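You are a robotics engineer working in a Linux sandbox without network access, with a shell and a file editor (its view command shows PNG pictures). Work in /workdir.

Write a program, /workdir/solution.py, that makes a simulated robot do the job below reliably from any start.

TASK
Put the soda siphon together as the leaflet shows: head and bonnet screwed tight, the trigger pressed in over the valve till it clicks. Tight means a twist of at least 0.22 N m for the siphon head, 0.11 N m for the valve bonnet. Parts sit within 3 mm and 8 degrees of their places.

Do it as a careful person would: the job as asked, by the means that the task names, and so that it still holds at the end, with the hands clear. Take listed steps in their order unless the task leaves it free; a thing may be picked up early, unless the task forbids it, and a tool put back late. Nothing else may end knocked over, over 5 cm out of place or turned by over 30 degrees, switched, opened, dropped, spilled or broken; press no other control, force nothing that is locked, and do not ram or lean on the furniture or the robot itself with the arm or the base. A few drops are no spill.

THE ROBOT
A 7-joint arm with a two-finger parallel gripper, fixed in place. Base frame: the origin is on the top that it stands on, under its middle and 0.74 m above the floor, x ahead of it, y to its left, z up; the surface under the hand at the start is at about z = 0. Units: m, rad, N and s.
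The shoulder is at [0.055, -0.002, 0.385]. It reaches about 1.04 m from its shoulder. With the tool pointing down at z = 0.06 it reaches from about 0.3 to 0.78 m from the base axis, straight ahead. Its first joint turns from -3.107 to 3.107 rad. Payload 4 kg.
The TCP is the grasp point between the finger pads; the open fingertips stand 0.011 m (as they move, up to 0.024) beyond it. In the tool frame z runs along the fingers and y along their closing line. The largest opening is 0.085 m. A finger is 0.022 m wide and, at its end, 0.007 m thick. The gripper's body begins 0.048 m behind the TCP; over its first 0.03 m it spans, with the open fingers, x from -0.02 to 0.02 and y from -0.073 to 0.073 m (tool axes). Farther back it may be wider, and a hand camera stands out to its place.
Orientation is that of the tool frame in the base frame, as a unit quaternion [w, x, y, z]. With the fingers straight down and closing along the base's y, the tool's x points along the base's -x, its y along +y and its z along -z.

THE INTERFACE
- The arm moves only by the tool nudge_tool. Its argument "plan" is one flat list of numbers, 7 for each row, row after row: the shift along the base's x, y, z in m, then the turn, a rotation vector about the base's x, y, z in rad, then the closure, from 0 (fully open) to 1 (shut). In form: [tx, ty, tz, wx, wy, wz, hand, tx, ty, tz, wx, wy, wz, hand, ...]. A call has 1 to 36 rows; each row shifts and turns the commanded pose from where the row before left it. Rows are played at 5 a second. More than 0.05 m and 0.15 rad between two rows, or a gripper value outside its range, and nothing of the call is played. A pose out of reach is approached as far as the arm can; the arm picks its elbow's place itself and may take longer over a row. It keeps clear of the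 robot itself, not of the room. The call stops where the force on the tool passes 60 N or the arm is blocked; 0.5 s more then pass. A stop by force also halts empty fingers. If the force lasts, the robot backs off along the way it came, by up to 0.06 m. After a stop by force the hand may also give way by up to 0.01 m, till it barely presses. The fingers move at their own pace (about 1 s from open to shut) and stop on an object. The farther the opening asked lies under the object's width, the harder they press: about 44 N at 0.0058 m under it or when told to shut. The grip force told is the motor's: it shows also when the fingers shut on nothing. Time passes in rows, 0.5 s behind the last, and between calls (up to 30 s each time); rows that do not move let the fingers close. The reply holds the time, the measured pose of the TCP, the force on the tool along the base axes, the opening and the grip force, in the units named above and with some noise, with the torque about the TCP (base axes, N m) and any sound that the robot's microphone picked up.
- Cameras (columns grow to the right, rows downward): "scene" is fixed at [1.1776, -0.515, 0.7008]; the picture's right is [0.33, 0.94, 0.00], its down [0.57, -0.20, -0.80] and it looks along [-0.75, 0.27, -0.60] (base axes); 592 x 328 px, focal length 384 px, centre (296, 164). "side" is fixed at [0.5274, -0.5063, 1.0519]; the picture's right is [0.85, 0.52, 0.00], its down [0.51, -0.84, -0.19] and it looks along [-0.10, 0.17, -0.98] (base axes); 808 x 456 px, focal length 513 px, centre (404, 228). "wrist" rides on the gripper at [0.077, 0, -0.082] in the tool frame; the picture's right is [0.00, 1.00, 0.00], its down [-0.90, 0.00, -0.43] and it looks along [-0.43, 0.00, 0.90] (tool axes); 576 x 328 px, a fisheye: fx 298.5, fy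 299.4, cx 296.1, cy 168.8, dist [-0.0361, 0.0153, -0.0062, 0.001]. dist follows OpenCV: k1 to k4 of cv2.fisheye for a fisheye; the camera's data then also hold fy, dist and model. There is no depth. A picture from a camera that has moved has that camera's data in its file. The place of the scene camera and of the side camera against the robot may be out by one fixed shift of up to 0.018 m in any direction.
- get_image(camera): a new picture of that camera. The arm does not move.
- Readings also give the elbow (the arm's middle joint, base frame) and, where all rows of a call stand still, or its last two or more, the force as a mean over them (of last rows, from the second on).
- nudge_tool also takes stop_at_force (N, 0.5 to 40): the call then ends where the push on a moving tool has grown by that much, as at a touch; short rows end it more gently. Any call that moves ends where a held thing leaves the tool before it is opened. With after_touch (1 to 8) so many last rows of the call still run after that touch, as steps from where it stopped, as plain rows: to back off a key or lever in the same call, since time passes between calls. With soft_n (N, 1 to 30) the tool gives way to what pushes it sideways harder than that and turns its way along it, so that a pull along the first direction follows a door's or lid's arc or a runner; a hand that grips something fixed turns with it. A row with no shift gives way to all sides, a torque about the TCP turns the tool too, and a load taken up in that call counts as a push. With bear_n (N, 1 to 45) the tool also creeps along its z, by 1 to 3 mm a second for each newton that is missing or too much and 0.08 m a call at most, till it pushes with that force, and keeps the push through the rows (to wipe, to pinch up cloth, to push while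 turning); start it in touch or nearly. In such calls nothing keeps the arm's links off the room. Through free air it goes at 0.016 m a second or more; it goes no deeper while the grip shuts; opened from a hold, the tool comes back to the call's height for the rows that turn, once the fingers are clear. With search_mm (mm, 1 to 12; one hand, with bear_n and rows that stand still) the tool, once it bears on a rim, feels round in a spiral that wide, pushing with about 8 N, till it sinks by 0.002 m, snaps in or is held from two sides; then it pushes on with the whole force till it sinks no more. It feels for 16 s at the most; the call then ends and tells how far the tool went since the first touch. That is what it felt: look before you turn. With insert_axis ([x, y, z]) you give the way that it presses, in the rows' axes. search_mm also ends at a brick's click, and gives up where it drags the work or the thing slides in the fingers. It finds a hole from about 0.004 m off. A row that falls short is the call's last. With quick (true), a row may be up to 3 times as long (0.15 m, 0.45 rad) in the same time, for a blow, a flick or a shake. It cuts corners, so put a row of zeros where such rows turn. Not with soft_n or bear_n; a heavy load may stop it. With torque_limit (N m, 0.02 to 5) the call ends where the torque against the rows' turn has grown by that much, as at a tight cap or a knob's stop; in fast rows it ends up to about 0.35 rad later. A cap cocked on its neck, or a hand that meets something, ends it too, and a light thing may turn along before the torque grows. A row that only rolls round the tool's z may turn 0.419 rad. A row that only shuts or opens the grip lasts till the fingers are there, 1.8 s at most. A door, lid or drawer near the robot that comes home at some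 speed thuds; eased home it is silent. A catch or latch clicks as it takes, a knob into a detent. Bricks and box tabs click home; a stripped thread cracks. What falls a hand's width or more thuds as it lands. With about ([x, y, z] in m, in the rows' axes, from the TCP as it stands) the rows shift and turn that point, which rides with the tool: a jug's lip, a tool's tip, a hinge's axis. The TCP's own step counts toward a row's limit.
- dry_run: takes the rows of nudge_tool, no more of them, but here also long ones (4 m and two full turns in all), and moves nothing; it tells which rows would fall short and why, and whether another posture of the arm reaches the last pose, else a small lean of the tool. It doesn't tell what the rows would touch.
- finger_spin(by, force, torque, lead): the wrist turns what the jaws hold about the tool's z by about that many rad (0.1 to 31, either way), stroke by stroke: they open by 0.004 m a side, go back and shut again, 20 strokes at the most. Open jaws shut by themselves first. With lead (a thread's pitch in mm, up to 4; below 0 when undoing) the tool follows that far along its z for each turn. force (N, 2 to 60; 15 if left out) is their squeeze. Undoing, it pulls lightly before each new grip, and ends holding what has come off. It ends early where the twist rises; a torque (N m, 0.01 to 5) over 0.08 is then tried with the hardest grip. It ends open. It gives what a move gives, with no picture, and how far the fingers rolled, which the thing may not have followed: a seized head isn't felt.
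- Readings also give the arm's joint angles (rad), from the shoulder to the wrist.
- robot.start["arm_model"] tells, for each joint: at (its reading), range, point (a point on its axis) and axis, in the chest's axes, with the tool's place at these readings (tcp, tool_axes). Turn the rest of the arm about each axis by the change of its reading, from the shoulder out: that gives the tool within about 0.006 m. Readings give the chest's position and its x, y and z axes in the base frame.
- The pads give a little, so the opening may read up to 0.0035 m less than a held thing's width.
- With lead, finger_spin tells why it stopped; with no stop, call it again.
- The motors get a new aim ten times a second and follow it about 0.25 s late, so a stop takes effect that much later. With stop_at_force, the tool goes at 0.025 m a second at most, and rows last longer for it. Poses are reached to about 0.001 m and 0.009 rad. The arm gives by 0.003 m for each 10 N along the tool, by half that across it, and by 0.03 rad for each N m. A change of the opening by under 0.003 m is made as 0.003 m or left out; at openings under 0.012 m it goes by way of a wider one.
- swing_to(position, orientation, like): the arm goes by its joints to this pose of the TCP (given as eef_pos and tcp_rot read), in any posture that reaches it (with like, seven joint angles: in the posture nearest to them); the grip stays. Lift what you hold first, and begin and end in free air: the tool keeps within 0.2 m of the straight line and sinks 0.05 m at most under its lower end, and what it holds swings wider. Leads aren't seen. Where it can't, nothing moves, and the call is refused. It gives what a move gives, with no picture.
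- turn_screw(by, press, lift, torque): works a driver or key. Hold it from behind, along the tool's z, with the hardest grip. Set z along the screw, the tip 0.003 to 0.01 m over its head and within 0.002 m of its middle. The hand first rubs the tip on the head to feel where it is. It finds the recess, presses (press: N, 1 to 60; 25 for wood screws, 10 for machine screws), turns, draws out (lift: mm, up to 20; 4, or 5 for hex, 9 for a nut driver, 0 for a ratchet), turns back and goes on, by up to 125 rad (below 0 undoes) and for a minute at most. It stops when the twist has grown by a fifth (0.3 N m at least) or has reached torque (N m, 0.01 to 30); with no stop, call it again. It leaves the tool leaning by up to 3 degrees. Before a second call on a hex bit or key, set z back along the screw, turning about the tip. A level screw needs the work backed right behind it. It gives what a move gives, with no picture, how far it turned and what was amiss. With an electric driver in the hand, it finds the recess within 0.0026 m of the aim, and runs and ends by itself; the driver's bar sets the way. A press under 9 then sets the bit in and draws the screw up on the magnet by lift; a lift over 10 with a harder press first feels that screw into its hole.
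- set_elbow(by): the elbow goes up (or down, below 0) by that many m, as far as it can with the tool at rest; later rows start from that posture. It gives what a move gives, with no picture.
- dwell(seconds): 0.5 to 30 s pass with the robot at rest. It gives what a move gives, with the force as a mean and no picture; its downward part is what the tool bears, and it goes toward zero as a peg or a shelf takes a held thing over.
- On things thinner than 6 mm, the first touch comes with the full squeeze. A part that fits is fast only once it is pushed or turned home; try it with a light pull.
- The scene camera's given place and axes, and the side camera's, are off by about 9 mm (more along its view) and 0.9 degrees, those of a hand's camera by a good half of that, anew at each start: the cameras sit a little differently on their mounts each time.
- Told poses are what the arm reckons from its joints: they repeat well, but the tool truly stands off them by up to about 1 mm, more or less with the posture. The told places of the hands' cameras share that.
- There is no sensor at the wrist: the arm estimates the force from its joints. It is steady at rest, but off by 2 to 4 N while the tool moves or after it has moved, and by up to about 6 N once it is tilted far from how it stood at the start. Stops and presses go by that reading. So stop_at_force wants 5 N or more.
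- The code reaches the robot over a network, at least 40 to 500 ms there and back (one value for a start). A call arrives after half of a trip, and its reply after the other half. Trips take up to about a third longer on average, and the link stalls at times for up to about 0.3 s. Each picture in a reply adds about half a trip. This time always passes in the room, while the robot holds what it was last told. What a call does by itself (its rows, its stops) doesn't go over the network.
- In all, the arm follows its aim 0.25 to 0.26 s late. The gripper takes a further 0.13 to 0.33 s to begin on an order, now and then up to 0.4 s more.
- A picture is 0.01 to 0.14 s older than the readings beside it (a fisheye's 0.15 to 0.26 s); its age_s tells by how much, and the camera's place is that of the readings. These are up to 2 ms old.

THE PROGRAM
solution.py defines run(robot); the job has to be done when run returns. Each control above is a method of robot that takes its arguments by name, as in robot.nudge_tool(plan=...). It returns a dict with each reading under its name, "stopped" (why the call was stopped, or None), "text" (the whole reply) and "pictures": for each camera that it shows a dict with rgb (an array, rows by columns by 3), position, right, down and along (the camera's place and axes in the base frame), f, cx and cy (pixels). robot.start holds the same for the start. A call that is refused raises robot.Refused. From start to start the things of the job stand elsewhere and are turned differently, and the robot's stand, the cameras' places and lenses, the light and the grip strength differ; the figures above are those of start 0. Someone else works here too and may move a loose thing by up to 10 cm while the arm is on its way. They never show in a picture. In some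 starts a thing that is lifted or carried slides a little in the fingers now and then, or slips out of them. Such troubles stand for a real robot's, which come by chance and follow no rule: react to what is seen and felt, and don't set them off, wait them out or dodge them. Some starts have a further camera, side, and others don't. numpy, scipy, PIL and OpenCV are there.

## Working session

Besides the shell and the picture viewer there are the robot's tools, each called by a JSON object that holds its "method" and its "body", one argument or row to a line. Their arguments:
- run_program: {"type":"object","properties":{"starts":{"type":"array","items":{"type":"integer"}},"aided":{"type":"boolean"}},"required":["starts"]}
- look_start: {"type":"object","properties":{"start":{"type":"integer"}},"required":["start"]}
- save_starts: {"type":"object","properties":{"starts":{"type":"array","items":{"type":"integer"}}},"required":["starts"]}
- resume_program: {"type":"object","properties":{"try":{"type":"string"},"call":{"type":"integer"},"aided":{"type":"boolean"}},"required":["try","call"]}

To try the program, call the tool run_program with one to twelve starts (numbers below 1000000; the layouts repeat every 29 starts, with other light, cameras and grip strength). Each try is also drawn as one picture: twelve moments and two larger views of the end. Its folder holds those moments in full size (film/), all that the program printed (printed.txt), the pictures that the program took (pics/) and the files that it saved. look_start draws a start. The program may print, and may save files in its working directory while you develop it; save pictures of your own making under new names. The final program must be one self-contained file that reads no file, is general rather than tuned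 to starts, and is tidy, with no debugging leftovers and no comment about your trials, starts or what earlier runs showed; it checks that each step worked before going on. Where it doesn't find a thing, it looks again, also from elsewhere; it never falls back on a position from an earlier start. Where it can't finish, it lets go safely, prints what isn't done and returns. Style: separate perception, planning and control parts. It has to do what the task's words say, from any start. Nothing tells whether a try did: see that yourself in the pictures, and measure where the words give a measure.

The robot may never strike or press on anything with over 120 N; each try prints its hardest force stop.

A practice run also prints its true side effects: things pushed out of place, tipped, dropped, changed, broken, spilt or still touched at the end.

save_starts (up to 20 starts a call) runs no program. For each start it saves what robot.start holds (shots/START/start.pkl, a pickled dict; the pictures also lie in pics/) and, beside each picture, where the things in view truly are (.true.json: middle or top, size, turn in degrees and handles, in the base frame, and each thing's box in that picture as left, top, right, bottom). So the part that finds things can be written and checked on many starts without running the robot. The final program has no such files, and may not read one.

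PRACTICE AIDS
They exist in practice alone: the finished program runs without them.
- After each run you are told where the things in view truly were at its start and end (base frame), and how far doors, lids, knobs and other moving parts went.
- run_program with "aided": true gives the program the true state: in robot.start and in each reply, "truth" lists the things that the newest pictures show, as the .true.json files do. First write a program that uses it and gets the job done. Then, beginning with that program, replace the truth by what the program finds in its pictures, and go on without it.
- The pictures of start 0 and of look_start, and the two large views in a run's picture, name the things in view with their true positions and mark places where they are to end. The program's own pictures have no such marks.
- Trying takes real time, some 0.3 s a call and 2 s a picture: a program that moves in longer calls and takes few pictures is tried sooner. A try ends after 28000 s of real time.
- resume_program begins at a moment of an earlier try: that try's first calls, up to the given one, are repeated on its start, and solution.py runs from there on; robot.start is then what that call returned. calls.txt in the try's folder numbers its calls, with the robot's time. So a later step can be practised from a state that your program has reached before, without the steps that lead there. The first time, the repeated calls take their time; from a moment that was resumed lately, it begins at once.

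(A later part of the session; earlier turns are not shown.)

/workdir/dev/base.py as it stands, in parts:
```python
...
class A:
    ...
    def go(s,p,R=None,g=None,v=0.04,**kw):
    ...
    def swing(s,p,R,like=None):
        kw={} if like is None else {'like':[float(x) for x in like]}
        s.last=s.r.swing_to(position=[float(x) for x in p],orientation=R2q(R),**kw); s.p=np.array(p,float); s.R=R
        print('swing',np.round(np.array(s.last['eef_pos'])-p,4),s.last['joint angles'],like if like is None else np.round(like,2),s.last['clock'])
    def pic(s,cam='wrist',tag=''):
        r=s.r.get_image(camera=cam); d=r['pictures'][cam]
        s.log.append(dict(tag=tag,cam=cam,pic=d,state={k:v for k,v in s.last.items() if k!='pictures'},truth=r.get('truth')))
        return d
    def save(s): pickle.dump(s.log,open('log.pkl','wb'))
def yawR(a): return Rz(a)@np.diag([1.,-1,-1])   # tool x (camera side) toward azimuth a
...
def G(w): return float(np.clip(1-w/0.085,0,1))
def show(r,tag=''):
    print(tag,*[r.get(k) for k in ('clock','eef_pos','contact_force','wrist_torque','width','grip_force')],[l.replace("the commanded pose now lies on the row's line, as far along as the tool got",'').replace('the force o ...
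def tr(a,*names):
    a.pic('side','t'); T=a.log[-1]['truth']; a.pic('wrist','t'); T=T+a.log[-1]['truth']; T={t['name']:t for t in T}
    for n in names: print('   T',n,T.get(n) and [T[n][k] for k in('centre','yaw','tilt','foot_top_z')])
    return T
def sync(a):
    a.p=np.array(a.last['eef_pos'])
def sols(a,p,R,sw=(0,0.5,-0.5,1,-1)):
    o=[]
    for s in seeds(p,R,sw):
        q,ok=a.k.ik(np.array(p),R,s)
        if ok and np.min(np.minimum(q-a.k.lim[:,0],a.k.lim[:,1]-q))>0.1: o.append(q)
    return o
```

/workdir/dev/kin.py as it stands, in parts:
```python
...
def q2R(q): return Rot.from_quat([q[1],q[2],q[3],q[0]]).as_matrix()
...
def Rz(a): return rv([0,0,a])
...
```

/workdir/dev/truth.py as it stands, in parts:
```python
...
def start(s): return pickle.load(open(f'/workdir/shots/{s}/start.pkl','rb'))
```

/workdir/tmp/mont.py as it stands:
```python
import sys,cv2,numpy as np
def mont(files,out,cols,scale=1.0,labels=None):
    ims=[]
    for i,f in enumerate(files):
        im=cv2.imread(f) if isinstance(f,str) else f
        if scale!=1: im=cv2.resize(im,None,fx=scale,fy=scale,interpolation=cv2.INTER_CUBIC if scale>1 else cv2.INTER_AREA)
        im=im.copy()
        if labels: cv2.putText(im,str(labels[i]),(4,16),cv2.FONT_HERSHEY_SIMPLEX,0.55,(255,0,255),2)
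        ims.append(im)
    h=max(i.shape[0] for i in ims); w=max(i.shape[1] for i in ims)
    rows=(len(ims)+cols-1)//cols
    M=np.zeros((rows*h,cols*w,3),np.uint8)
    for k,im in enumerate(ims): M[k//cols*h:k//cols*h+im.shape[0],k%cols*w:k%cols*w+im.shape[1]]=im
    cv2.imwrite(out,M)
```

{"method": "resume_program", "body": {
  "try": "005_start8",
  "call": 122,
  "aided": true
}}

```text
start 8: the program ran to its end; ended at 250 s after 38 calls; force stops 0; side effects: none; picture: runs/006_start8/film.png
truly, at the start (base frame, m): dip tube middle [0.208, -0.304, 0.078], turned -18.0 degrees; neck seal middle [0.265, -0.323, 0.027], turned -18.0 degrees; valve stem middle [0.351, -0.321, 0.035], turned 16.0 degrees; valve spring middle [0.676, -0.377, 0.012], turned 101.0 degrees; siphon head middle [0.453, -0.408, 0.016], turned -25.0 degrees; valve bonnet middle [0.608, -0.193, 0.011], turned -32.0 degrees; siphon trigger middle [0.607, -0.341, 0.007], turned 50.0 degrees; siphon bottle middle [0.5, -0.24, 0.078], turned 0.0 degrees; parts board middle [0.265, -0.323, 0.036], turned -18.0 degrees
truly, at the end (base frame, m): dip tube middle [0.5, -0.24, 0.106], turned 19.0 degrees; neck seal middle [0.501, -0.24, 0.16], turned -27.0 degrees; valve stem middle [0.351, -0.321, 0.035], turned 16.0 degrees; valve spring middle [0.676, -0.377, 0.012], turned 101.0 degrees; siphon head middle [0.495, -0.365, 0.016], turned -43.0 degrees; valve bonnet middle [0.608, -0.193, 0.011], turned -32.0 degrees; siphon trigger middle [0.608, -0.34, 0.007], turned 49.0 degrees; siphon bottle middle [0.5, -0.24, 0.078], turned 0.0 degrees; parts board middle [0.265, -0.323, 0.036], turned -18.0 degrees; parts board middle [0.74, -0.2, 0.017], turned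 0.0 degrees; leaflet middle [0.4, 0.05, 0.133], turned -1.0 degrees
dict_keys(['stopped', 'text', 'clock', 'eef_pos', 'tcp_rot', 'contact_force', 'mean force', 'wrist_torque', 'width', 'grip_force', 'joint angles', 'elbow', "joints allow a turn about the tool's z of", 'chest position', 'chest axes', 'truth', 'pictures', 'arm_model'])
press 196.9 [0.5003, -0.2397, 0.1869] [0.3, 0.8, -0.4] [-0.24, 0.16, 0.0] 0.0164 0.1 ['stopped in row 10: force; ']
   T dip tube [[0.501, -0.24, 0.106], 19.0, 0, [0.04, 0.172]]
   T neck seal [[0.501, -0.24, 0.16], -27.0, 0, [0.158, 0.163]]
press 205.1 [0.5005, -0.2399, 0.1869] [-0.2, 0.6, 1.8] [-0.12, 0.03, 0.01] 0.0164 0.0 ['stopped in row 10: force; ']
   T dip tube [[0.501, -0.24, 0.106], 19.0, 0, [0.04, 0.172]]
   T neck seal [[0.501, -0.24, 0.16], -27.0, 0, [0.158, 0.163]]
press 213.5 [0.499, -0.24, 0.1871] [0.0, 0.8, 0.5] [-0.16, 0.33, 0.13] 0.0164 0.0 ['stopped in row 10: force; ']
   T dip tube [[0.501, -0.24, 0.106], 19.0, 0, [0.04, 0.172]]
   T neck seal [[0.501, -0.24, 0.16], -27.0, 0, [0.158, 0.163]]
swing [-0.0003 -0.0006  0.0006] [-1.033, 1.253, -0.047, 0.435, -0.298, 1.881, 2.065] [-1.02  1.25  0.    0.44 -0.34  1.88  2.07] 223.9
at 229.2 [0.455, -0.3957, 0.0297] [0.5, -0.8, 0.1] [-0.26, 0.15, 0.16] 0.0566 0.1 []
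grip 231.4 [0.4548, -0.3966, 0.0305] [0.3, -0.3, 2.1] [-0.19, 0.26, 0.14] 0.0417 38.3 []
   T siphon head [[0.458, -0.41, 0.016], -24.0, 100, [-0.022, 0.054]]
err [ 0.0001 -0.0003 -0.0839] stopped in row 5: the held thing left the tool; the commanded pose is now the me
swing [-0.0001 -0.0001 -0.0004] [-1.14, 0.731, 0.009, 1.918, -1.318, 1.314, -0.501] [-1.14  0.73  0.    1.92 -1.32  1.31 -0.51] 243.0
 243.0 [0.4901, -0.2457, 0.3147] [1.6, 0.0, -0.9] [-0.44, -0.14, 0.26] 0.0 31.2 []
   T siphon head [[0.495, -0.365, 0.016], -43.0, 100, [-0.023, 0.055]]
   T siphon head [[0.495, -0.365, 0.016], -43.0, 100, [-0.023, 0.055]]
set 249.0 [0.4906, -0.2454, 0.1895] [0.8, -1.2, 0.0] [-0.37, -0.36, 0.14] 0.0 31.6 ['stopped in row 5: force; ']
   T siphon head [[0.495, -0.365, 0.016], -43.0, 100, [-0.023, 0.055]]
   T neck seal [[0.501, -0.24, 0.16], -27.0, 0, [0.158, 0.163]]
   T dip tube [[0.5, -0.24, 0.106], 19.0, 0, [0.04, 0.172]]
```

```bash
cd /workdir; cat > tmp/w.py <<'E'
import sys,pickle; sys.path[:0]=['tmp','dev']
from mont import *
L=pickle.load(open(f'runs/{sys.argv[1]}/log.pkl','rb'))
cam=sys.argv[2]; W=[e for e in L if e['cam']==cam]
print([(i,e['tag']) for i,e in enumerate(W)])
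idx=[int(x) for x in sys.argv[3].split(',')] if len(sys.argv)>3 else range(len(W))
mont([W[i]['pic']['rgb'][:,110:480,::-1] if cam=='wrist' else W[i]['pic']['rgb'][...,::-1] for i in idx],'tmp/m1.png',4 if cam=='wrist' else 2,labels=list(idx),scale=1.2 if cam=='wrist' else 1)
E
python3 tmp/w.py 006_start8 wrist 3,4,5,7; grep err runs/006_start8/printed.txt
```

```text
[(0, 't'), (1, 't'), (2, 't'), (3, 'pre'), (4, 'pre'), (5, 'held'), (6, 't'), (7, 'held'), (8, 't'), (9, 't'), (10, 't')]
err [ 0.0001 -0.0003 -0.0839] stopped in row 5: the held thing left the tool; the commanded pose is now the me
```

View /workdir/tmp/m1.png

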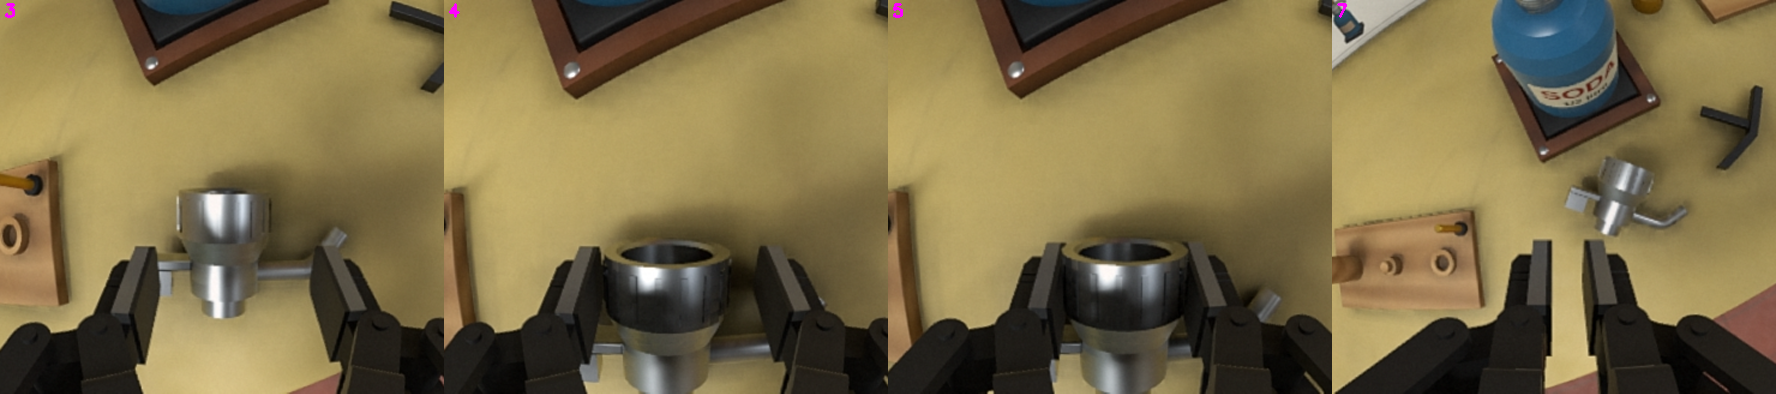

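```bash
cd /workdir; cat runs/006_start8/calls.txt | sed -n '120,145p' | tr '\n' ';'; cat > solution.py <<'E'
import sys; sys.path.insert(0,'/workdir/dev')
from base import *
def run(robot):
    a=A(robot); a.g=G(0.045); B=np.array([.5,-.24,0])
    a.go([B[0],B[1],0.3],g=G(0.056))
    Rh=Rot.from_euler('ZYX',[-43,11,99.5],degrees=True).as_matrix(); ph=np.array([.495,-.365,.016])-Rh@[0.0105,0,0.029]
    al=np.radians(70); z=-np.array([0,np.sin(al),np.cos(al)]); y=np.array([1,0,0.]); Rg=np.c_[np.cross(y,z),y,z]; pg=np.array([0,0,0.011])-z*0.010
    p=ph+Rh@pg; R=Rh@Rg
    a.swing(p-0.1*R[:,2]+[0,0,0.1],R,sols(a,p-0.1*R[:,2]+[0,0,0.1],R)[0])
    a.go(p-0.05*R[:,2]); a.pic('wrist','pre')
    show(a.go(p,stop_at_force=6,v=0.005),'at'); a.pic('wrist','pre')
    show(a.go(p,g=1),'grip'); a.pic('wrist','held'); tr(a,'siphon head')
    show(a.go(p+[0,0,0.25]),'lift'); a.pic('wrist','held')
    Rf=Rz(np.radians(120)); p=B+[0,0,0.2]+Rf@pg; R=Rf@Rg
    a.swing(p+[0,0,0.1],R,sols(a,p+[0,0,0.1],R)[0]); show(a.last)
    a.go(p); tr(a,'siphon head')
    a.go(p-[0,0,0.02]); tr(a,'siphon head')
    show(a.go(p-[0,0,0.06],stop_at_force=6,v=0.003),'set'); sync(a); tr(a,'siphon head','neck seal','dip tube')
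    a.pic('scene')
    a.save()
E
```

```text
120 190.5 s get_image;121 190.8 s get_image;122 192.5 s nudge_tool;123 194.0 s nudge_tool;124 196.9 s nudge_tool;125 197.1 s get_image;126 197.4 s get_image;127 198.9 s nudge_tool;128 202.4 s nudge_tool;129 205.1 s nudge_tool;130 205.3 s get_image;131 205.7 s get_image;132 207.1 s nudge_tool;133 210.6 s nudge_tool;134 213.5 s nudge_tool;135 213.7 s get_image;136 214.0 s get_image;137 215.5 s nudge_tool;138 217.2 s nudge_tool;139 223.9 s swing_to;140 225.9 s nudge_tool;141 226.1 s get_image;142 229.2 s nudge_tool;143 229.4 s get_image;144 231.4 s nudge_tool;145 231.6 s get_image;
```

{"method": "resume_program", "body": {
  "try": "006_start8",
  "call": 160,
  "aided": true
}}

```text
start 8: the program ran to its end; ended at 291 s after 23 calls; force stops 0; side effects: sif head is still touched; picture: runs/007_start8/film.png
truly, at the start (base frame, m): dip tube middle [0.208, -0.304, 0.078], turned -18.0 degrees; neck seal middle [0.265, -0.323, 0.027], turned -18.0 degrees; valve stem middle [0.351, -0.321, 0.035], turned 16.0 degrees; valve spring middle [0.676, -0.377, 0.012], turned 101.0 degrees; siphon head middle [0.453, -0.408, 0.016], turned -25.0 degrees; valve bonnet middle [0.608, -0.193, 0.011], turned -32.0 degrees; siphon trigger middle [0.607, -0.341, 0.007], turned 50.0 degrees; siphon bottle middle [0.5, -0.24, 0.078], turned 0.0 degrees; parts board middle [0.265, -0.323, 0.036], turned -18.0 degrees
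truly, at the end (base frame, m): dip tube middle [0.5, -0.24, 0.106], turned 19.0 degrees; valve stem middle [0.351, -0.321, 0.035], turned 16.0 degrees; valve spring middle [0.676, -0.377, 0.012], turned 101.0 degrees; siphon head middle [0.495, -0.229, 0.183], turned 115.0 degrees; valve bonnet middle [0.608, -0.193, 0.011], turned -32.0 degrees; siphon trigger middle [0.608, -0.34, 0.007], turned 49.0 degrees; siphon bottle middle [0.5, -0.24, 0.078], turned 0.0 degrees; parts board middle [0.265, -0.323, 0.036], turned -18.0 degrees; parts board middle [0.74, -0.2, 0.017], turned 0.0 degrees; leaflet middle [0.4, 0.05, 0.133], turned -1.0 degrees
swing [-0.0003  0.0005 -0.0004] [-1.009, 1.019, -0.024, 0.963, -0.433, 1.48, 1.871] [-1.    1.02  0.    0.96 -0.45  1.49  1.88] 259.3
at 265.2 [0.4988, -0.3504, 0.0301] [0.3, -0.9, -1.3] [-0.14, 0.02, -0.05] 0.0558 0.0 []
grip 267.5 [0.499, -0.3504, 0.0304] [1.2, 0.9, 0.2] [-0.16, -0.01, -0.01] 0.0421 38.5 []
   T siphon head [[0.489, -0.376, 0.016], -37.0, 100, [-0.022, 0.054]]
lift 271.8 [0.4987, -0.3493, 0.2791] [-0.3, -0.5, -2.7] [-0.13, -0.14, 0.03] 0.0417 37.2 []
swing [ 0.0001 -0.     -0.0004] [-1.127, 0.733, 0.017, 1.915, -1.321, 1.318, -0.508] [-1.14  0.73  0.    1.92 -1.32  1.31 -0.51] 281.9
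 281.9 [0.492, -0.2447, 0.314] [1.7, 0.0, -1.8] [-0.4, -0.05, 0.11] 0.0417 37.1 []
   T siphon head [[0.494, -0.229, 0.242], 115.0, 4, [0.21, 0.274]]
   T siphon head [[0.494, -0.229, 0.223], 115.0, 4, [0.19, 0.255]]
set 289.9 [0.4926, -0.2444, 0.1544] [3.7, -0.3, -0.5] [-0.49, -0.09, 0.3] 0.0417 36.4 []
   T siphon head [[0.495, -0.229, 0.183], 115.0, 3, [0.15, 0.215]]
   T neck seal [[0.501, -0.24, 0.161], -27.0, 0, [0.158, 0.163]]
   T dip tube [[0.5, -0.24, 0.106], 19.0, 0, [0.04, 0.172]]
```

```bash
cd /workdir; tail -1 runs/007_start8/calls.txt; cat > solution.py <<'E'
import sys; sys.path.insert(0,'/workdir/dev')
from base import *
def run(robot):
    a=A(robot); a.g=1; B=np.array([.5,-.24,0])
    show(a.go(a.p,g=G(0.056)),'open'); tr(a,'siphon head')
    a.go(a.p-0.06*a.R[:,2]); tr(a,'siphon head')
    a.go(a.p+[0,0,0.12])
    R=yawR(np.radians(115-180)); a.swing(B+[0,0,0.32],R,sols(a,B+[0,0,0.32],R)[0])
    a.go(B+[0,0,0.25],g=G(0.042)); T=tr(a,'siphon head'); z0=T['siphon head']['centre'][2]-0.029
    R=yawR(np.radians(T['siphon head']['yaw']+180))
    a.go(B+[0,0,0.25],R)
    show(a.go(B+[0,0,z0+0.034+0.024],stop_at_force=6,v=0.005),'at')
    show(a.go(a.p,g=1),'grip'); tr(a,'siphon head')
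    print(a.q)
    for i in range(6):
        r=robot.nudge_tool(plan=[0,0,0,0,0,-0.13,1]*4,bear_n=6,torque_limit=0.4); a.last=r; show(r,'turn'); print(a.q); tr(a,'siphon head')
        if r['stopped']: break
    a.save()
E
```

```text
183 290.8 s get_image
```

{"method": "resume_program", "body": {
  "try": "007_start8",
  "call": 183,
  "aided": true
}}

```text
start 8: the program crashed; ended at 300 s after 11 calls; force stops 0; side effects: sif head on the floor; picture: runs/008_start8/film.png
truly, at the start (base frame, m): dip tube middle [0.208, -0.304, 0.078], turned -18.0 degrees; neck seal middle [0.265, -0.323, 0.027], turned -18.0 degrees; valve stem middle [0.351, -0.321, 0.035], turned 16.0 degrees; valve spring middle [0.676, -0.377, 0.012], turned 101.0 degrees; siphon head middle [0.453, -0.408, 0.016], turned -25.0 degrees; valve bonnet middle [0.608, -0.193, 0.011], turned -32.0 degrees; siphon trigger middle [0.607, -0.341, 0.007], turned 50.0 degrees; siphon bottle middle [0.5, -0.24, 0.078], turned 0.0 degrees; parts board middle [0.265, -0.323, 0.036], turned -18.0 degrees
truly, at the end (base frame, m): dip tube middle [0.5, -0.241, 0.106], turned 19.0 degrees; neck seal middle [0.5, -0.241, 0.161], turned -27.0 degrees; valve stem middle [0.351, -0.321, 0.035], turned 16.0 degrees; valve spring middle [0.676, -0.377, 0.012], turned 101.0 degrees; valve bonnet middle [0.608, -0.193, 0.011], turned -32.0 degrees; siphon trigger middle [0.608, -0.34, 0.007], turned 49.0 degrees; siphon bottle middle [0.5, -0.24, 0.078], turned 0.0 degrees; leaflet middle [0.4, 0.05, 0.133], turned -1.0 degrees; parts board middle [0.74, -0.2, 0.017], turned 0.0 degrees; parts board middle [0.265, -0.323, 0.036], turned -18.0 degrees
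open 288.2 [0.4918, -0.2452, 0.1887] [2.3, -0.8, -1.0] [-0.4, -0.14, 0.2] 0.0566 0.0 []
   T siphon head [[1.152, -0.05, -0.711], 118.0, 0, [-0.74, -0.682]]
   T siphon head None
swing [0.0001 0.0003 0.0001] [-0.476, 0.52, 0.042, 1.442, -0.024, 1.176, -0.614] [-0.5   0.52  0.    1.44 -0.    1.18 -0.63] 297.8
   T siphon head None
Traceback (most recent call last):
  File "solution.py", line 9, in run
    a.go(B+[0,0,0.25],g=G(0.042)); T=tr(a,'siphon head'); z0=T['siphon head']['centre'][2]-0.029
                                                             ~^^^^^^^^^^^^^^^
KeyError: 'siphon head'
```

View /workdir/runs/008_start8/film.png

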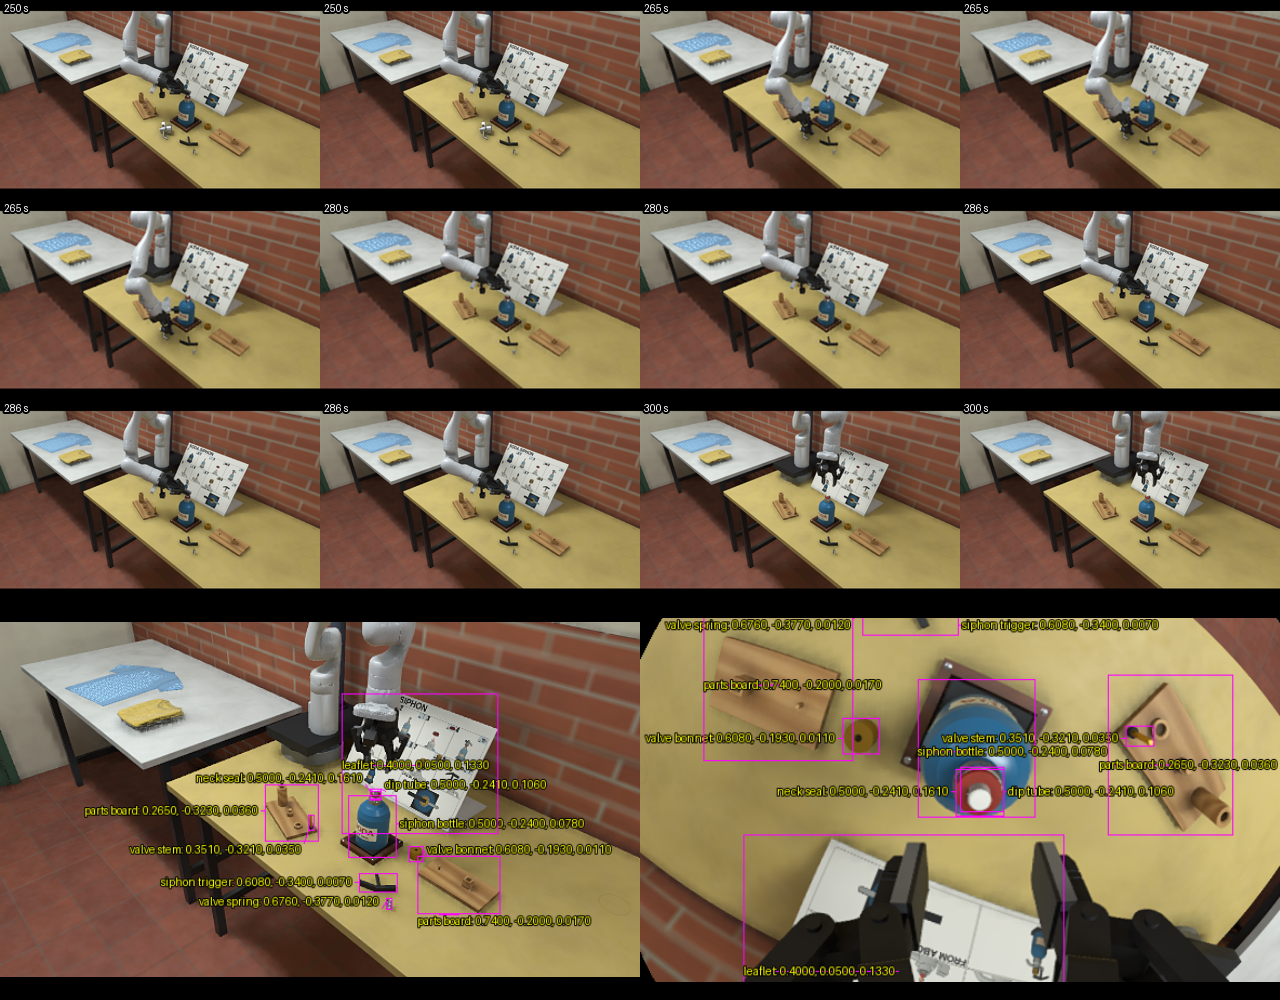

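```bash
cd /workdir; for r in 006 007 008; do sed -n '143,150p;161,170p' runs/${r}_start8/calls.txt | tr '\n' ';' | sed 's/nudge_tool/n/g; s/get_image/i/g'; echo; done; ls runs/008_start8/film
```

```text
143 229.4 s i;144 231.4 s n;145 231.6 s i;146 232.0 s i;147 232.4 s i;148 234.3 s n;149 234.5 s i;150 243.0 s swing_to;
143 229.4 s i;144 231.4 s n;145 231.6 s i;146 232.0 s i;147 232.4 s i;148 234.3 s n;149 234.5 s i;150 242.9 s swing_to;161 251.7 s n;162 259.3 s swing_to;163 261.2 s n;164 261.5 s i;165 265.2 s n;166 265.5 s i;167 267.5 s n;168 267.7 s i;169 268.0 s i;170 268.4 s i;
143 229.4 s i;144 231.4 s n;145 231.6 s i;146 232.0 s i;147 232.4 s i;148 234.3 s n;149 234.5 s i;150 242.9 s swing_to;161 251.7 s n;162 259.3 s swing_to;163 261.2 s n;164 261.5 s i;165 265.2 s n;166 265.5 s i;167 267.5 s n;168 267.7 s i;169 268.0 s i;170 268.4 s i;
00_250s.png
01_250s.png
02_265s.png
03_265s.png
04_265s.png
05_280s.png
06_280s.png
07_286s.png
08_286s.png
09_286s.png
10_300s.png
11_300s.png
```

```bash
cd /workdir; cat > solution.py <<'E'
import sys; sys.path.insert(0,'/workdir/dev')
from base import *
def run(robot):
    a=A(robot)
    T={t['name']:np.array(t['centre']) for t in robot.start['truth']}
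    P=T['dip tube']; B=T['siphon bottle']*[1,1,0]
    a.swing([0.3,-0.3,0.3],yawR(-0.9),like=[-0.9,0.6,0,1.4,0,1.1,0])
    a.go([P[0],P[1],0.26],g=G(0.04))
    a.go([P[0],P[1],0.132+0.024]); a.go(a.p,g=G(0.006)); a.go([P[0],P[1],0.33]); a.go([B[0],B[1],0.33],yawR(-0.45))
    a.go([B[0],B[1],0.2],stop_at_force=6,v=0.005); a.go([B[0],B[1],0.17],stop_at_force=6,v=0.002); sync(a)
    a.go(a.p,g=G(0.03)); a.go([a.p[0],a.p[1],0.26],g=G(0.045))
    P=T['neck seal']
    a.go([P[0],P[1],0.26],yawR(-0.3)); a.go([P[0],P[1],0.0235+0.024]); a.go(a.p,g=G(0.024)); a.go([P[0],P[1],0.26])
    a.go([B[0],B[1],0.26],yawR(-0.45)); a.go([B[0],B[1],0.2]); show(a.go([B[0],B[1],0.17],stop_at_force=6,v=0.002),'in'); sync(a)
    a.go(a.p,g=G(0.045)); a.go([B[0],B[1],0.21]); a.go(a.p,g=G(0.0165))
    show(a.go([B[0],B[1],0.18],stop_at_force=8,v=0.003),'press'); sync(a); a.go([B[0],B[1],0.3],g=G(0.056))
    Rh=Rot.from_euler('ZYX',[-25,11,99.5],degrees=True).as_matrix(); ph=np.array([.453,-.408,.016])-Rh@[0.0105,0,0.029]
    al=np.radians(70); z=-np.array([0,np.sin(al),np.cos(al)]); y=np.array([1,0,0.]); Rg=np.c_[np.cross(y,z),y,z]; pg=np.array([0,0,0.011])-z*0.008
    p=ph+Rh@pg; R=Rh@Rg
    a.swing(p-0.1*R[:,2]+[0,0,0.1],R,sols(a,p-0.1*R[:,2]+[0,0,0.1],R)[0])
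    a.go(p-0.05*R[:,2]); a.pic('wrist','pre')
    show(a.go(p,stop_at_force=6,v=0.005),'at'); a.pic('wrist','pre')
    show(a.go(p,g=G(0.036)),'grip'); a.pic('wrist','held'); tr(a,'siphon head')
    for h in (0.02,0.1,0.25):
        show(a.go(p+[0,0,h],v=0.02),'lift'); tr(a,'siphon head')
    Rf=Rz(np.radians(120)); p=B+[0,0,0.2]+Rf@pg; R=Rf@Rg
    a.swing(p+[0,0,0.1],R,sols(a,p+[0,0,0.1],R)[0]); show(a.last)
    a.go(p); tr(a,'siphon head')
    a.go(p-[0,0,0.02]); tr(a,'siphon head')
    show(a.go(p-[0,0,0.06],stop_at_force=6,v=0.003),'set'); sync(a); tr(a,'siphon head')
    show(a.go(a.p,g=G(0.056)),'open'); tr(a,'siphon head')
    a.go(a.p-0.06*a.R[:,2]); tr(a,'siphon head')
    a.go(a.p+[0,0,0.12])
    R=yawR(np.radians(115-180)); a.swing(B+[0,0,0.32],R,sols(a,B+[0,0,0.32],R)[0])
    a.go(B+[0,0,0.25],g=G(0.042)); T=tr(a,'siphon head'); z0=T['siphon head']['centre'][2]-0.029
    R=yawR(np.radians(T['siphon head']['yaw']+180))
    a.go(B+[0,0,0.25],R); a.save()
    show(a.go(B+[0,0,z0+0.034+0.024],stop_at_force=6,v=0.005),'at')
    show(a.go(a.p,g=1),'grip'); tr(a,'siphon head')
    print(a.q)
    for i in range(6):
        r=robot.nudge_tool(plan=[0,0,0,0,0,-0.13,1]*4,bear_n=6,torque_limit=0.4); a.last=r; show(r,'turn'); tr(a,'siphon head')
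        if r['stopped']: break
    a.save()
E
```

```text
(no output)
```

{"method": "run_program", "body": {
  "starts": [8],
  "aided": true
}}

```text
start 8: the program ran to its end; ended at 132 s after 84 calls; force stops 0; side effects: sif head is still touched; picture: runs/009_start8/film.png
truly, at the start (base frame, m): dip tube middle [0.208, -0.304, 0.078], turned -18.0 degrees; neck seal middle [0.265, -0.323, 0.027], turned -18.0 degrees; valve stem middle [0.351, -0.321, 0.035], turned 16.0 degrees; valve spring middle [0.676, -0.377, 0.012], turned 101.0 degrees; siphon head middle [0.453, -0.408, 0.016], turned -25.0 degrees; valve bonnet middle [0.608, -0.193, 0.011], turned -32.0 degrees; siphon trigger middle [0.607, -0.341, 0.007], turned 50.0 degrees; siphon bottle middle [0.5, -0.24, 0.078], turned 0.0 degrees; parts board middle [0.265, -0.323, 0.036], turned -18.0 degrees
truly, at the end (base frame, m): valve stem middle [0.351, -0.321, 0.035], turned 16.0 degrees; valve spring middle [0.676, -0.377, 0.012], turned 101.0 degrees; siphon head middle [0.505, -0.25, 0.177], turned -63.0 degrees; valve bonnet middle [0.608, -0.193, 0.011], turned -32.0 degrees; siphon trigger middle [0.607, -0.341, 0.007], turned 50.0 degrees; siphon bottle middle [0.5, -0.24, 0.078], turned 0.0 degrees; parts board middle [0.74, -0.2, 0.017], turned 0.0 degrees; parts board middle [0.265, -0.323, 0.036], turned -18.0 degrees; leaflet middle [0.4, 0.05, 0.133], turned -1.0 degrees
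 -24.0, 100, [-0.004, 0.072]]
lift 76.4 [0.4512, -0.3923, 0.1275] [0.5, 0.5, -3.5] [-0.25, 0.18, -0.06] 0.0417 22.7 []
   T siphon head [[0.454, -0.407, 0.114], -24.0, 100, [0.076, 0.152]]
lift 79.8 [0.4514, -0.3922, 0.278] [-0.2, -1.1, -2.5] [0.07, 0.03, -0.05] 0.0417 22.5 []
   T siphon head [[0.454, -0.407, 0.264], -24.0, 100, [0.226, 0.302]]
swing [ 0.0001 -0.0003 -0.    ] [-1.122, 0.731, 0.021, 1.922, -1.332, 1.312, -0.504] [-1.14  0.73  0.    1.92 -1.33  1.31 -0.51] 91.3
 91.3 [0.4936, -0.2441, 0.3137] [1.9, -0.4, -2.5] [-0.19, -0.03, 0.2] 0.0417 22.4 []
   T siphon head [[0.496, -0.229, 0.228], 116.0, 0, [0.199, 0.257]]
   T siphon head [[0.496, -0.229, 0.209], 116.0, 0, [0.18, 0.238]]
set 98.9 [0.493, -0.244, 0.1629] [1.9, -0.7, 1.0] [-0.42, 0.03, 0.3] 0.0417 22.7 ['stopped in row 13: force; ']
   T siphon head [[0.495, -0.23, 0.178], 116.0, 0, [0.149, 0.207]]
open 101.2 [0.493, -0.244, 0.1628] [2.3, -0.7, 0.1] [-0.4, 0.08, 0.3] 0.0562 0.1 []
   T siphon head [[0.495, -0.23, 0.178], 116.0, 0, [0.149, 0.207]]
   T siphon head [[0.495, -0.23, 0.178], 116.0, 0, [0.149, 0.207]]
swing [-0.0002 -0.0007 -0.0003] [-0.476, 0.522, 0.047, 1.44, -0.028, 1.178, -0.606] [-0.5   0.52  0.    1.44 -0.    1.18 -0.63] 110.5
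   T siphon head [[0.495, -0.23, 0.178], 116.0, 0, [0.149, 0.207]]
at 116.5 [0.5001, -0.2404, 0.2065] [1.7, -0.4, 0.9] [-0.12, 0.31, 0.17] 0.0421 0.1 []
grip 118.4 [0.5, -0.2402, 0.2069] [1.5, -0.5, 1.1] [-0.08, 0.28, 0.16] 0.032 38.7 []
   T siphon head [[0.495, -0.23, 0.178], 116.0, 0, [0.149, 0.207]]
[-0.492  0.661  0.017  1.6   -0.019  0.878 -0.595]
turn 120.5 [0.5, -0.2401, 0.2067] [-0.8, 3.0, 5.4] [-0.53, 0.29, 0.2] 0.032 38.6 []
   T siphon head [[0.501, -0.229, 0.178], 86.0, 0, [0.149, 0.207]]
turn 122.7 [0.5, -0.2401, 0.2065] [-1.0, 1.4, 4.9] [-0.24, 0.2, 0.06] 0.032 39.0 []
   T siphon head [[0.506, -0.23, 0.177], 56.0, 0, [0.148, 0.206]]
turn 124.9 [0.5, -0.2402, 0.2063] [-1.1, 0.0, 4.8] [-0.08, 0.19, 0.11] 0.032 38.8 []
   T siphon head [[0.51, -0.235, 0.177], 26.0, 0, [0.148, 0.206]]
turn 127.0 [0.5, -0.2402, 0.206] [-1.5, 1.7, 6.9] [-0.21, 0.23, 0.2] 0.032 38.3 []
   T siphon head [[0.511, -0.241, 0.177], -4.0, 0, [0.148, 0.206]]
turn 129.2 [0.5001, -0.2402, 0.206] [-1.8, 2.1, 7.9] [-0.25, 0.22, 0.07] 0.032 38.3 []
   T siphon head [[0.51, -0.246, 0.177], -34.0, 0, [0.148, 0.206]]
turn 131.4 [0.5001, -0.2403, 0.2057] [-1.3, 1.5, 5.5] [-0.39, 0.18, 0.14] 0.032 38.7 []
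   T siphon head [[0.505, -0.25, 0.177], -63.0, 0, [0.148, 0.206]]
```

```bash
cd /workdir; cat > solution.py <<'E'
import sys; sys.path.insert(0,'/workdir/dev')
from base import *
def run(robot):
    a=A(robot); a.g=1; B=np.array([.5,-.24,0]); done=False
    for k in range(6):
        a.R=q2R(a.last['tcp_rot']); sync(a); p=a.p.copy()
        a.go(p,g=G(0.042)); a.go(p+[0,0,0.03]); a.go(a.p,Rz(np.pi/2)@a.R); a.go(a.p,Rz(np.pi/2)@a.R); a.go(p); show(a.go(p,g=1),'grip')
        for i in range(3):
            r=robot.nudge_tool(plan=[0,0,0,0,0,-np.pi/24,1]*8,bear_n=6,torque_limit=0.3); a.last=r; show(r,'turn'); 
            if r['stopped']: done=True; break
        tr(a,'siphon head')
        if done: break
    show(robot.dwell(seconds=1))
    a.R=q2R(a.last['tcp_rot']); sync(a); p=a.p.copy()
    show(a.go(p,g=G(0.042))); a.go(p+[0,0,0.03]); tr(a,'siphon head')
    for yw in (-2.5,-1.5,-0.5,0.5,1.5):
        a.go(B+[0,0,0.25],yawR(yw)); a.pic('wrist','head')
    a.save()
E
```

```text
(no output)
```

{"method": "resume_program", "body": {
  "try": "009_start8",
  "call": 84,
  "aided": true
}}

```text
start 8: the program ran to its end; ended at 279 s after 79 calls; force stops 0; side effects: none; picture: runs/010_start8/film.png
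truly, at the start (base frame, m): dip tube middle [0.208, -0.304, 0.078], turned -18.0 degrees; neck seal middle [0.265, -0.323, 0.027], turned -18.0 degrees; valve stem middle [0.351, -0.321, 0.035], turned 16.0 degrees; valve spring middle [0.676, -0.377, 0.012], turned 101.0 degrees; siphon head middle [0.453, -0.408, 0.016], turned -25.0 degrees; valve bonnet middle [0.608, -0.193, 0.011], turned -32.0 degrees; siphon trigger middle [0.607, -0.341, 0.007], turned 50.0 degrees; siphon bottle middle [0.5, -0.24, 0.078], turned 0.0 degrees; parts board middle [0.265, -0.323, 0.036], turned -18.0 degrees
truly, at the end (base frame, m): valve stem middle [0.351, -0.321, 0.035], turned 16.0 degrees; valve spring middle [0.676, -0.377, 0.012], turned 101.0 degrees; siphon head middle [0.495, -0.23, 0.172], turned 115.0 degrees; valve bonnet middle [0.608, -0.193, 0.011], turned -32.0 degrees; siphon trigger middle [0.607, -0.341, 0.007], turned 50.0 degrees; siphon bottle middle [0.5, -0.24, 0.078], turned 0.0 degrees; leaflet middle [0.4, 0.05, 0.133], turned -1.0 degrees; parts board middle [0.74, -0.2, 0.017], turned 0.0 degrees; parts board middle [0.265, -0.323, 0.036], turned -18.0 degrees
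 [1.6, -0.1, 7.0] [-0.17, 0.47, -0.12] 0.032 38.5 []
   T siphon head [[0.505, -0.25, 0.175], -63.0, 0, [0.146, 0.204]]
err [-0.0006  0.001  -0.0038] None
err [-0.0003 -0.0002 -0.0034] None
err [-0.0004  0.0002 -0.0034] None
err [-0.0007  0.0005 -0.0034] None
grip 190.8 [0.5002, -0.24, 0.1981] [0.9, 1.2, 6.1] [-0.02, 0.37, -0.01] 0.032 38.8 []
turn 193.1 [0.5003, -0.2401, 0.1978] [-0.5, 0.4, 7.8] [0.0, 0.25, -0.01] 0.032 38.8 []
turn 195.4 [0.5003, -0.2403, 0.1976] [-0.6, 0.5, 5.7] [-0.3, 0.09, 0.09] 0.032 39.2 []
turn 197.8 [0.5002, -0.2403, 0.1973] [1.4, 0.0, 6.2] [-0.18, 0.46, -0.18] 0.032 38.6 []
   T siphon head [[0.495, -0.23, 0.174], 117.0, 0, [0.145, 0.203]]
err [-0.0008  0.0006 -0.0042] None
err [-0.0003  0.0001 -0.0042] None
err [-0.0007  0.0005 -0.0039] None
err [-0.0009  0.0004 -0.0041] None
grip 212.7 [0.4998, -0.2398, 0.197] [0.2, 0.4, 5.7] [0.09, 0.34, -0.08] 0.032 38.1 []
turn 215.0 [0.5001, -0.2399, 0.1967] [1.3, -0.1, 5.8] [-0.02, 0.2, -0.04] 0.032 38.6 []
turn 217.3 [0.5004, -0.2402, 0.1965] [0.8, 1.6, 6.9] [-0.32, 0.54, -0.06] 0.032 38.3 []
turn 219.8 [0.5003, -0.2405, 0.1962] [0.5, 0.8, 7.3] [-0.28, 0.37, 0.02] 0.032 39.2 []
   T siphon head [[0.505, -0.25, 0.173], -62.0, 0, [0.144, 0.202]]
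err [-0.0013  0.0006 -0.0031] None
err [-0.0005  0.0005 -0.0032] None
err [-0.0004  0.0006 -0.0036] None
err [-0.0005  0.0009 -0.0037] None
grip 234.6 [0.5001, -0.2399, 0.1962] [-1.3, 0.7, 5.6] [-0.24, 0.15, 0.15] 0.032 38.4 []
turn 236.9 [0.5004, -0.24, 0.1959] [0.0, 0.7, 4.8] [-0.14, -0.01, 0.05] 0.032 38.7 []
turn 239.3 [0.5005, -0.2403, 0.1955] [0.9, 1.0, 5.9] [-0.07, 0.24, 0.02] 0.032 38.6 []
turn 241.6 [0.5002, -0.2405, 0.1952] [1.1, 0.9, 7.1] [-0.1, 0.36, -0.02] 0.032 38.8 []
   T siphon head [[0.495, -0.23, 0.172], 118.0, 0, [0.143, 0.201]]
err [-0.0013  0.0007 -0.0034] None
err [-0.0008  0.0004 -0.0034] None
err [-0.0012  0.0003 -0.0032] None
err [-0.0007  0.0004 -0.0036] None
grip 256.5 [0.4999, -0.2402, 0.1953] [-0.1, 2.1, 4.6] [-0.21, 0.09, -0.02] 0.032 38.6 []
turn 257.8 [0.5, -0.2406, 0.1953] [0.4, 1.0, -0.7] [-0.35, 0.32, -0.05] 0.0312 38.8 ['stopped in row 4: the torque grew by the amount asked; the commanded pose is now the measured one']
   T siphon head [[0.495, -0.23, 0.172], 115.0, 0, [0.143, 0.201]]
 260.2 [0.5, -0.2406, 0.1953] [0.6, 0.8, -0.9] [-0.36, 0.31, -0.03] 0.0312 38.4 []
 261.9 [0.5, -0.2406, 0.1953] [0.5, 0.9, -1.4] [-0.35, 0.27, -0.04] 0.0421 0.1 []
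   T siphon head [[0.495, -0.23, 0.172], 115.0, 0, [0.143, 0.201]]
```

```bash
cd /workdir; cat >> dev/base.py <<'E'
def fine(a,p,n=3,verbose=False):
    p=np.array(p,float)
    for i in range(n):
        e=p-np.array(a.last['eef_pos'])
        if verbose: print('   fine',np.round(e*1000,1))
        if np.abs(e).max()<0.00021: break
        a.last=a.r.nudge_tool(plan=[float(x) for x in e]+[0,0,0,a.g])
    a.p=p
E
cat > solution.py <<'E'
import sys; sys.path.insert(0,'/workdir/dev')
from base import *
def run(robot):
    a=A(robot); a.g=G(0.03); B=np.array([.5,-.24,0]); Z=np.array([0,0,1.])
    def pick(P,ztip,wo,wc,yaw):
        a.go([a.p[0],a.p[1],0.3],g=G(wo)); a.go([P[0],P[1],0.3],yawR(yaw)); a.go([P[0],P[1],ztip+0.06]); a.pic('wrist','pre'); a.go([P[0],P[1],ztip+0.0242]); fine(a,a.p,4,True)
        show(a.go(a.p,g=G(wc)),'grip'); a.pic('wrist','held'); show(a.go([P[0],P[1],0.3],v=0.03),'lift'); a.go(B+0.3*Z,yawR(-1.1),v=0.03)
    a.go(B+0.3*Z,yawR(0))
    pick([0.351,-0.321],0.012+0.032,0.03,0.0,-0.8)
    a.go(B+(0.201+0.032+0.0242+0.004)*Z); fine(a,a.p,4,True); a.pic('wrist','above')
    show(a.go(B+0.226*Z,stop_at_force=6,v=0.002),'in'); sync(a); tr(a,'valve stem')
    a.go(a.p,g=G(0.02)); a.go(a.p+0.03*Z); tr(a,'valve stem')
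    pick([0.676,-0.377],0.012,0.035,0.010,-0.5)
    a.go(B+(0.228+0.012+0.0242+0.004)*Z); fine(a,a.p,4,True); a.pic('wrist','above')
    show(a.go(B+0.227*Z,stop_at_force=6,v=0.002),'in'); sync(a); tr(a,'valve stem','valve spring')
    a.go(a.p,g=G(0.03)); a.go(a.p+0.03*Z); tr(a,'valve stem','valve spring')
    pick([0.608,-0.193],0.006,0.05,0.026,0)
    a.go(B+(0.228+0.006+0.0235+0.004)*Z); fine(a,a.p,4,True); a.pic('wrist','above')
    show(a.go(B+0.22*Z,stop_at_force=6,v=0.002),'in'); sync(a); tr(a,'valve stem','valve spring','valve bonnet')
    a.save()
E
```

```text
(no output)
```

{"method": "resume_program", "body": {
  "try": "010_start8",
  "call": 163,
  "aided": true
}}

```text
start 8: the program ran to its end; ended at 379 s after 71 calls; force stops 0; side effects: sif bonnet is still touched; picture: runs/011_start8/film.png
truly, at the start (base frame, m): dip tube middle [0.208, -0.304, 0.078], turned -18.0 degrees; neck seal middle [0.265, -0.323, 0.027], turned -18.0 degrees; valve stem middle [0.351, -0.321, 0.035], turned 16.0 degrees; valve spring middle [0.676, -0.377, 0.012], turned 101.0 degrees; siphon head middle [0.453, -0.408, 0.016], turned -25.0 degrees; valve bonnet middle [0.608, -0.193, 0.011], turned -32.0 degrees; siphon trigger middle [0.607, -0.341, 0.007], turned 50.0 degrees; siphon bottle middle [0.5, -0.24, 0.078], turned 0.0 degrees; parts board middle [0.265, -0.323, 0.036], turned -18.0 degrees
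truly, at the end (base frame, m): valve stem middle [0.5, -0.24, 0.2], turned -1.0 degrees; valve spring middle [0.53, -0.364, 0.006], turned 158.0 degrees; siphon head middle [0.495, -0.23, 0.172], turned 115.0 degrees; valve bonnet middle [0.5, -0.24, 0.206], turned -95.0 degrees; siphon trigger middle [0.607, -0.341, 0.007], turned 50.0 degrees; siphon bottle middle [0.5, -0.24, 0.078], turned 0.0 degrees; parts board middle [0.74, -0.2, 0.017], turned 0.0 degrees; leaflet middle [0.4, 0.05, 0.133], turned -1.0 degrees; parts board middle [0.265, -0.323, 0.036], turned -18.0 degrees
   fine [-0.2  0.   0. ]
grip 292.5 [0.3512, -0.321, 0.0682] [0.7, 0.2, -0.4] [-0.32, 0.15, 0.08] 0.0066 38.3 []
lift 295.5 [0.3508, -0.3208, 0.301] [1.8, 0.8, -2.0] [-0.21, 0.31, -0.16] 0.0066 38.1 []
   fine [ 0.2 -0.4 -0.4]
   fine [-0.7  0.1  1. ]
   fine [ 0.8  0.2 -0.4]
   fine [-0.6 -0.1 -0.1]
in 307.5 [0.4996, -0.2403, 0.233] [1.7, 0.6, 0.8] [-0.27, 0.27, 0.14] 0.0066 37.9 ['stopped in row 17: force; ']
   T valve stem [[0.499, -0.24, 0.2], -1.0, 0, [0.177, 0.223]]
   T valve stem [[0.499, -0.24, 0.2], -1.0, 0, [0.177, 0.223]]
err [-0.0168  0.0124 -0.0001] None
err [-0.017   0.0129 -0.0006] None
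err [-0.0164  0.0134 -0.0003] None
   fine [ 16.4 -13.4   0.3]
   fine [0.5 0.5 0.2]
   fine [-0.3 -0.5 -0.3]
   fine [0.1 1.3 0.3]
grip 325.8 [0.6763, -0.3763, 0.0362] [0.9, 1.0, -1.0] [-0.41, 0.07, 0.19] 0.0125 15.6 []
err [-0.0016  0.0019 -0.059 ] None
lift 329.8 [0.6744, -0.3751, 0.241] [1.3, 0.3, -0.8] [-0.17, 0.29, 0.02] 0.0125 18.9 ['out of reach, approached as far as the arm can: row 8 (row 8: joint 4 at its end (1 is at the shoulder); short by 0.03 m and 0.0 rad)']
err [-0.0015  0.0013 -0.0591] None
err [-0.0002  0.0008 -0.0436] None
   fine [ 0.2 -0.8 43.6]
   fine [ 1.3 -1.5 15.8]
   fine [ 0.4  0.9 -0.2]
   fine [-0.6  0.1 -0.7]
in 342.6 [0.5, -0.2399, 0.2478] [0.1, 1.4, 0.1] [-0.4, 0.14, -0.04] 0.0117 18.6 ['stopped in row 13: force; ']
   T valve stem [[0.5, -0.241, 0.2], -6.0, 0, [0.177, 0.223]]
   T valve spring [[0.502, -0.243, 0.236], 46.0, 13, [0.222, 0.249]]
   T valve stem [[0.5, -0.241, 0.2], -6.0, 0, [0.177, 0.223]]
   T valve spring [[0.53, -0.364, 0.006], 158.0, 90, [-0.002, 0.014]]
   fine [ 0.7 -0.7  0.4]
   fine [-0.6  0.4  0.1]
   fine [ 0.2 -0.3 -0.2]
   fine [ 0.3 -0.1 -0.7]
grip 361.6 [0.6085, -0.1936, 0.0295] [0.3, 1.6, -0.8] [-0.37, 0.19, -0.15] 0.032 23.3 []
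lift 365.0 [0.608, -0.1935, 0.2999] [1.3, 0.1, -2.9] [0.0, 0.17, -0.15] 0.032 23.1 []
   fine [0.  0.2 0.8]
   fine [-0.2  0.3 -0.6]
   fine [-0.1  0.3 -0.4]
   fine [ 0.  -0.7  0.3]
in 378.2 [0.5006, -0.2411, 0.2249] [0.5, -0.9, -0.2] [-0.16, 0.16, -0.03] 0.032 23.7 ['stopped in row 21: force; ']
   T valve stem [[0.5, -0.24, 0.2], -1.0, 0, [0.177, 0.223]]
   T valve spring [[0.53, -0.364, 0.006], 158.0, 90, [-0.002, 0.014]]
   T valve bonnet [[0.5, -0.24, 0.206], -95.0, 0, [0.195, 0.217]]
```

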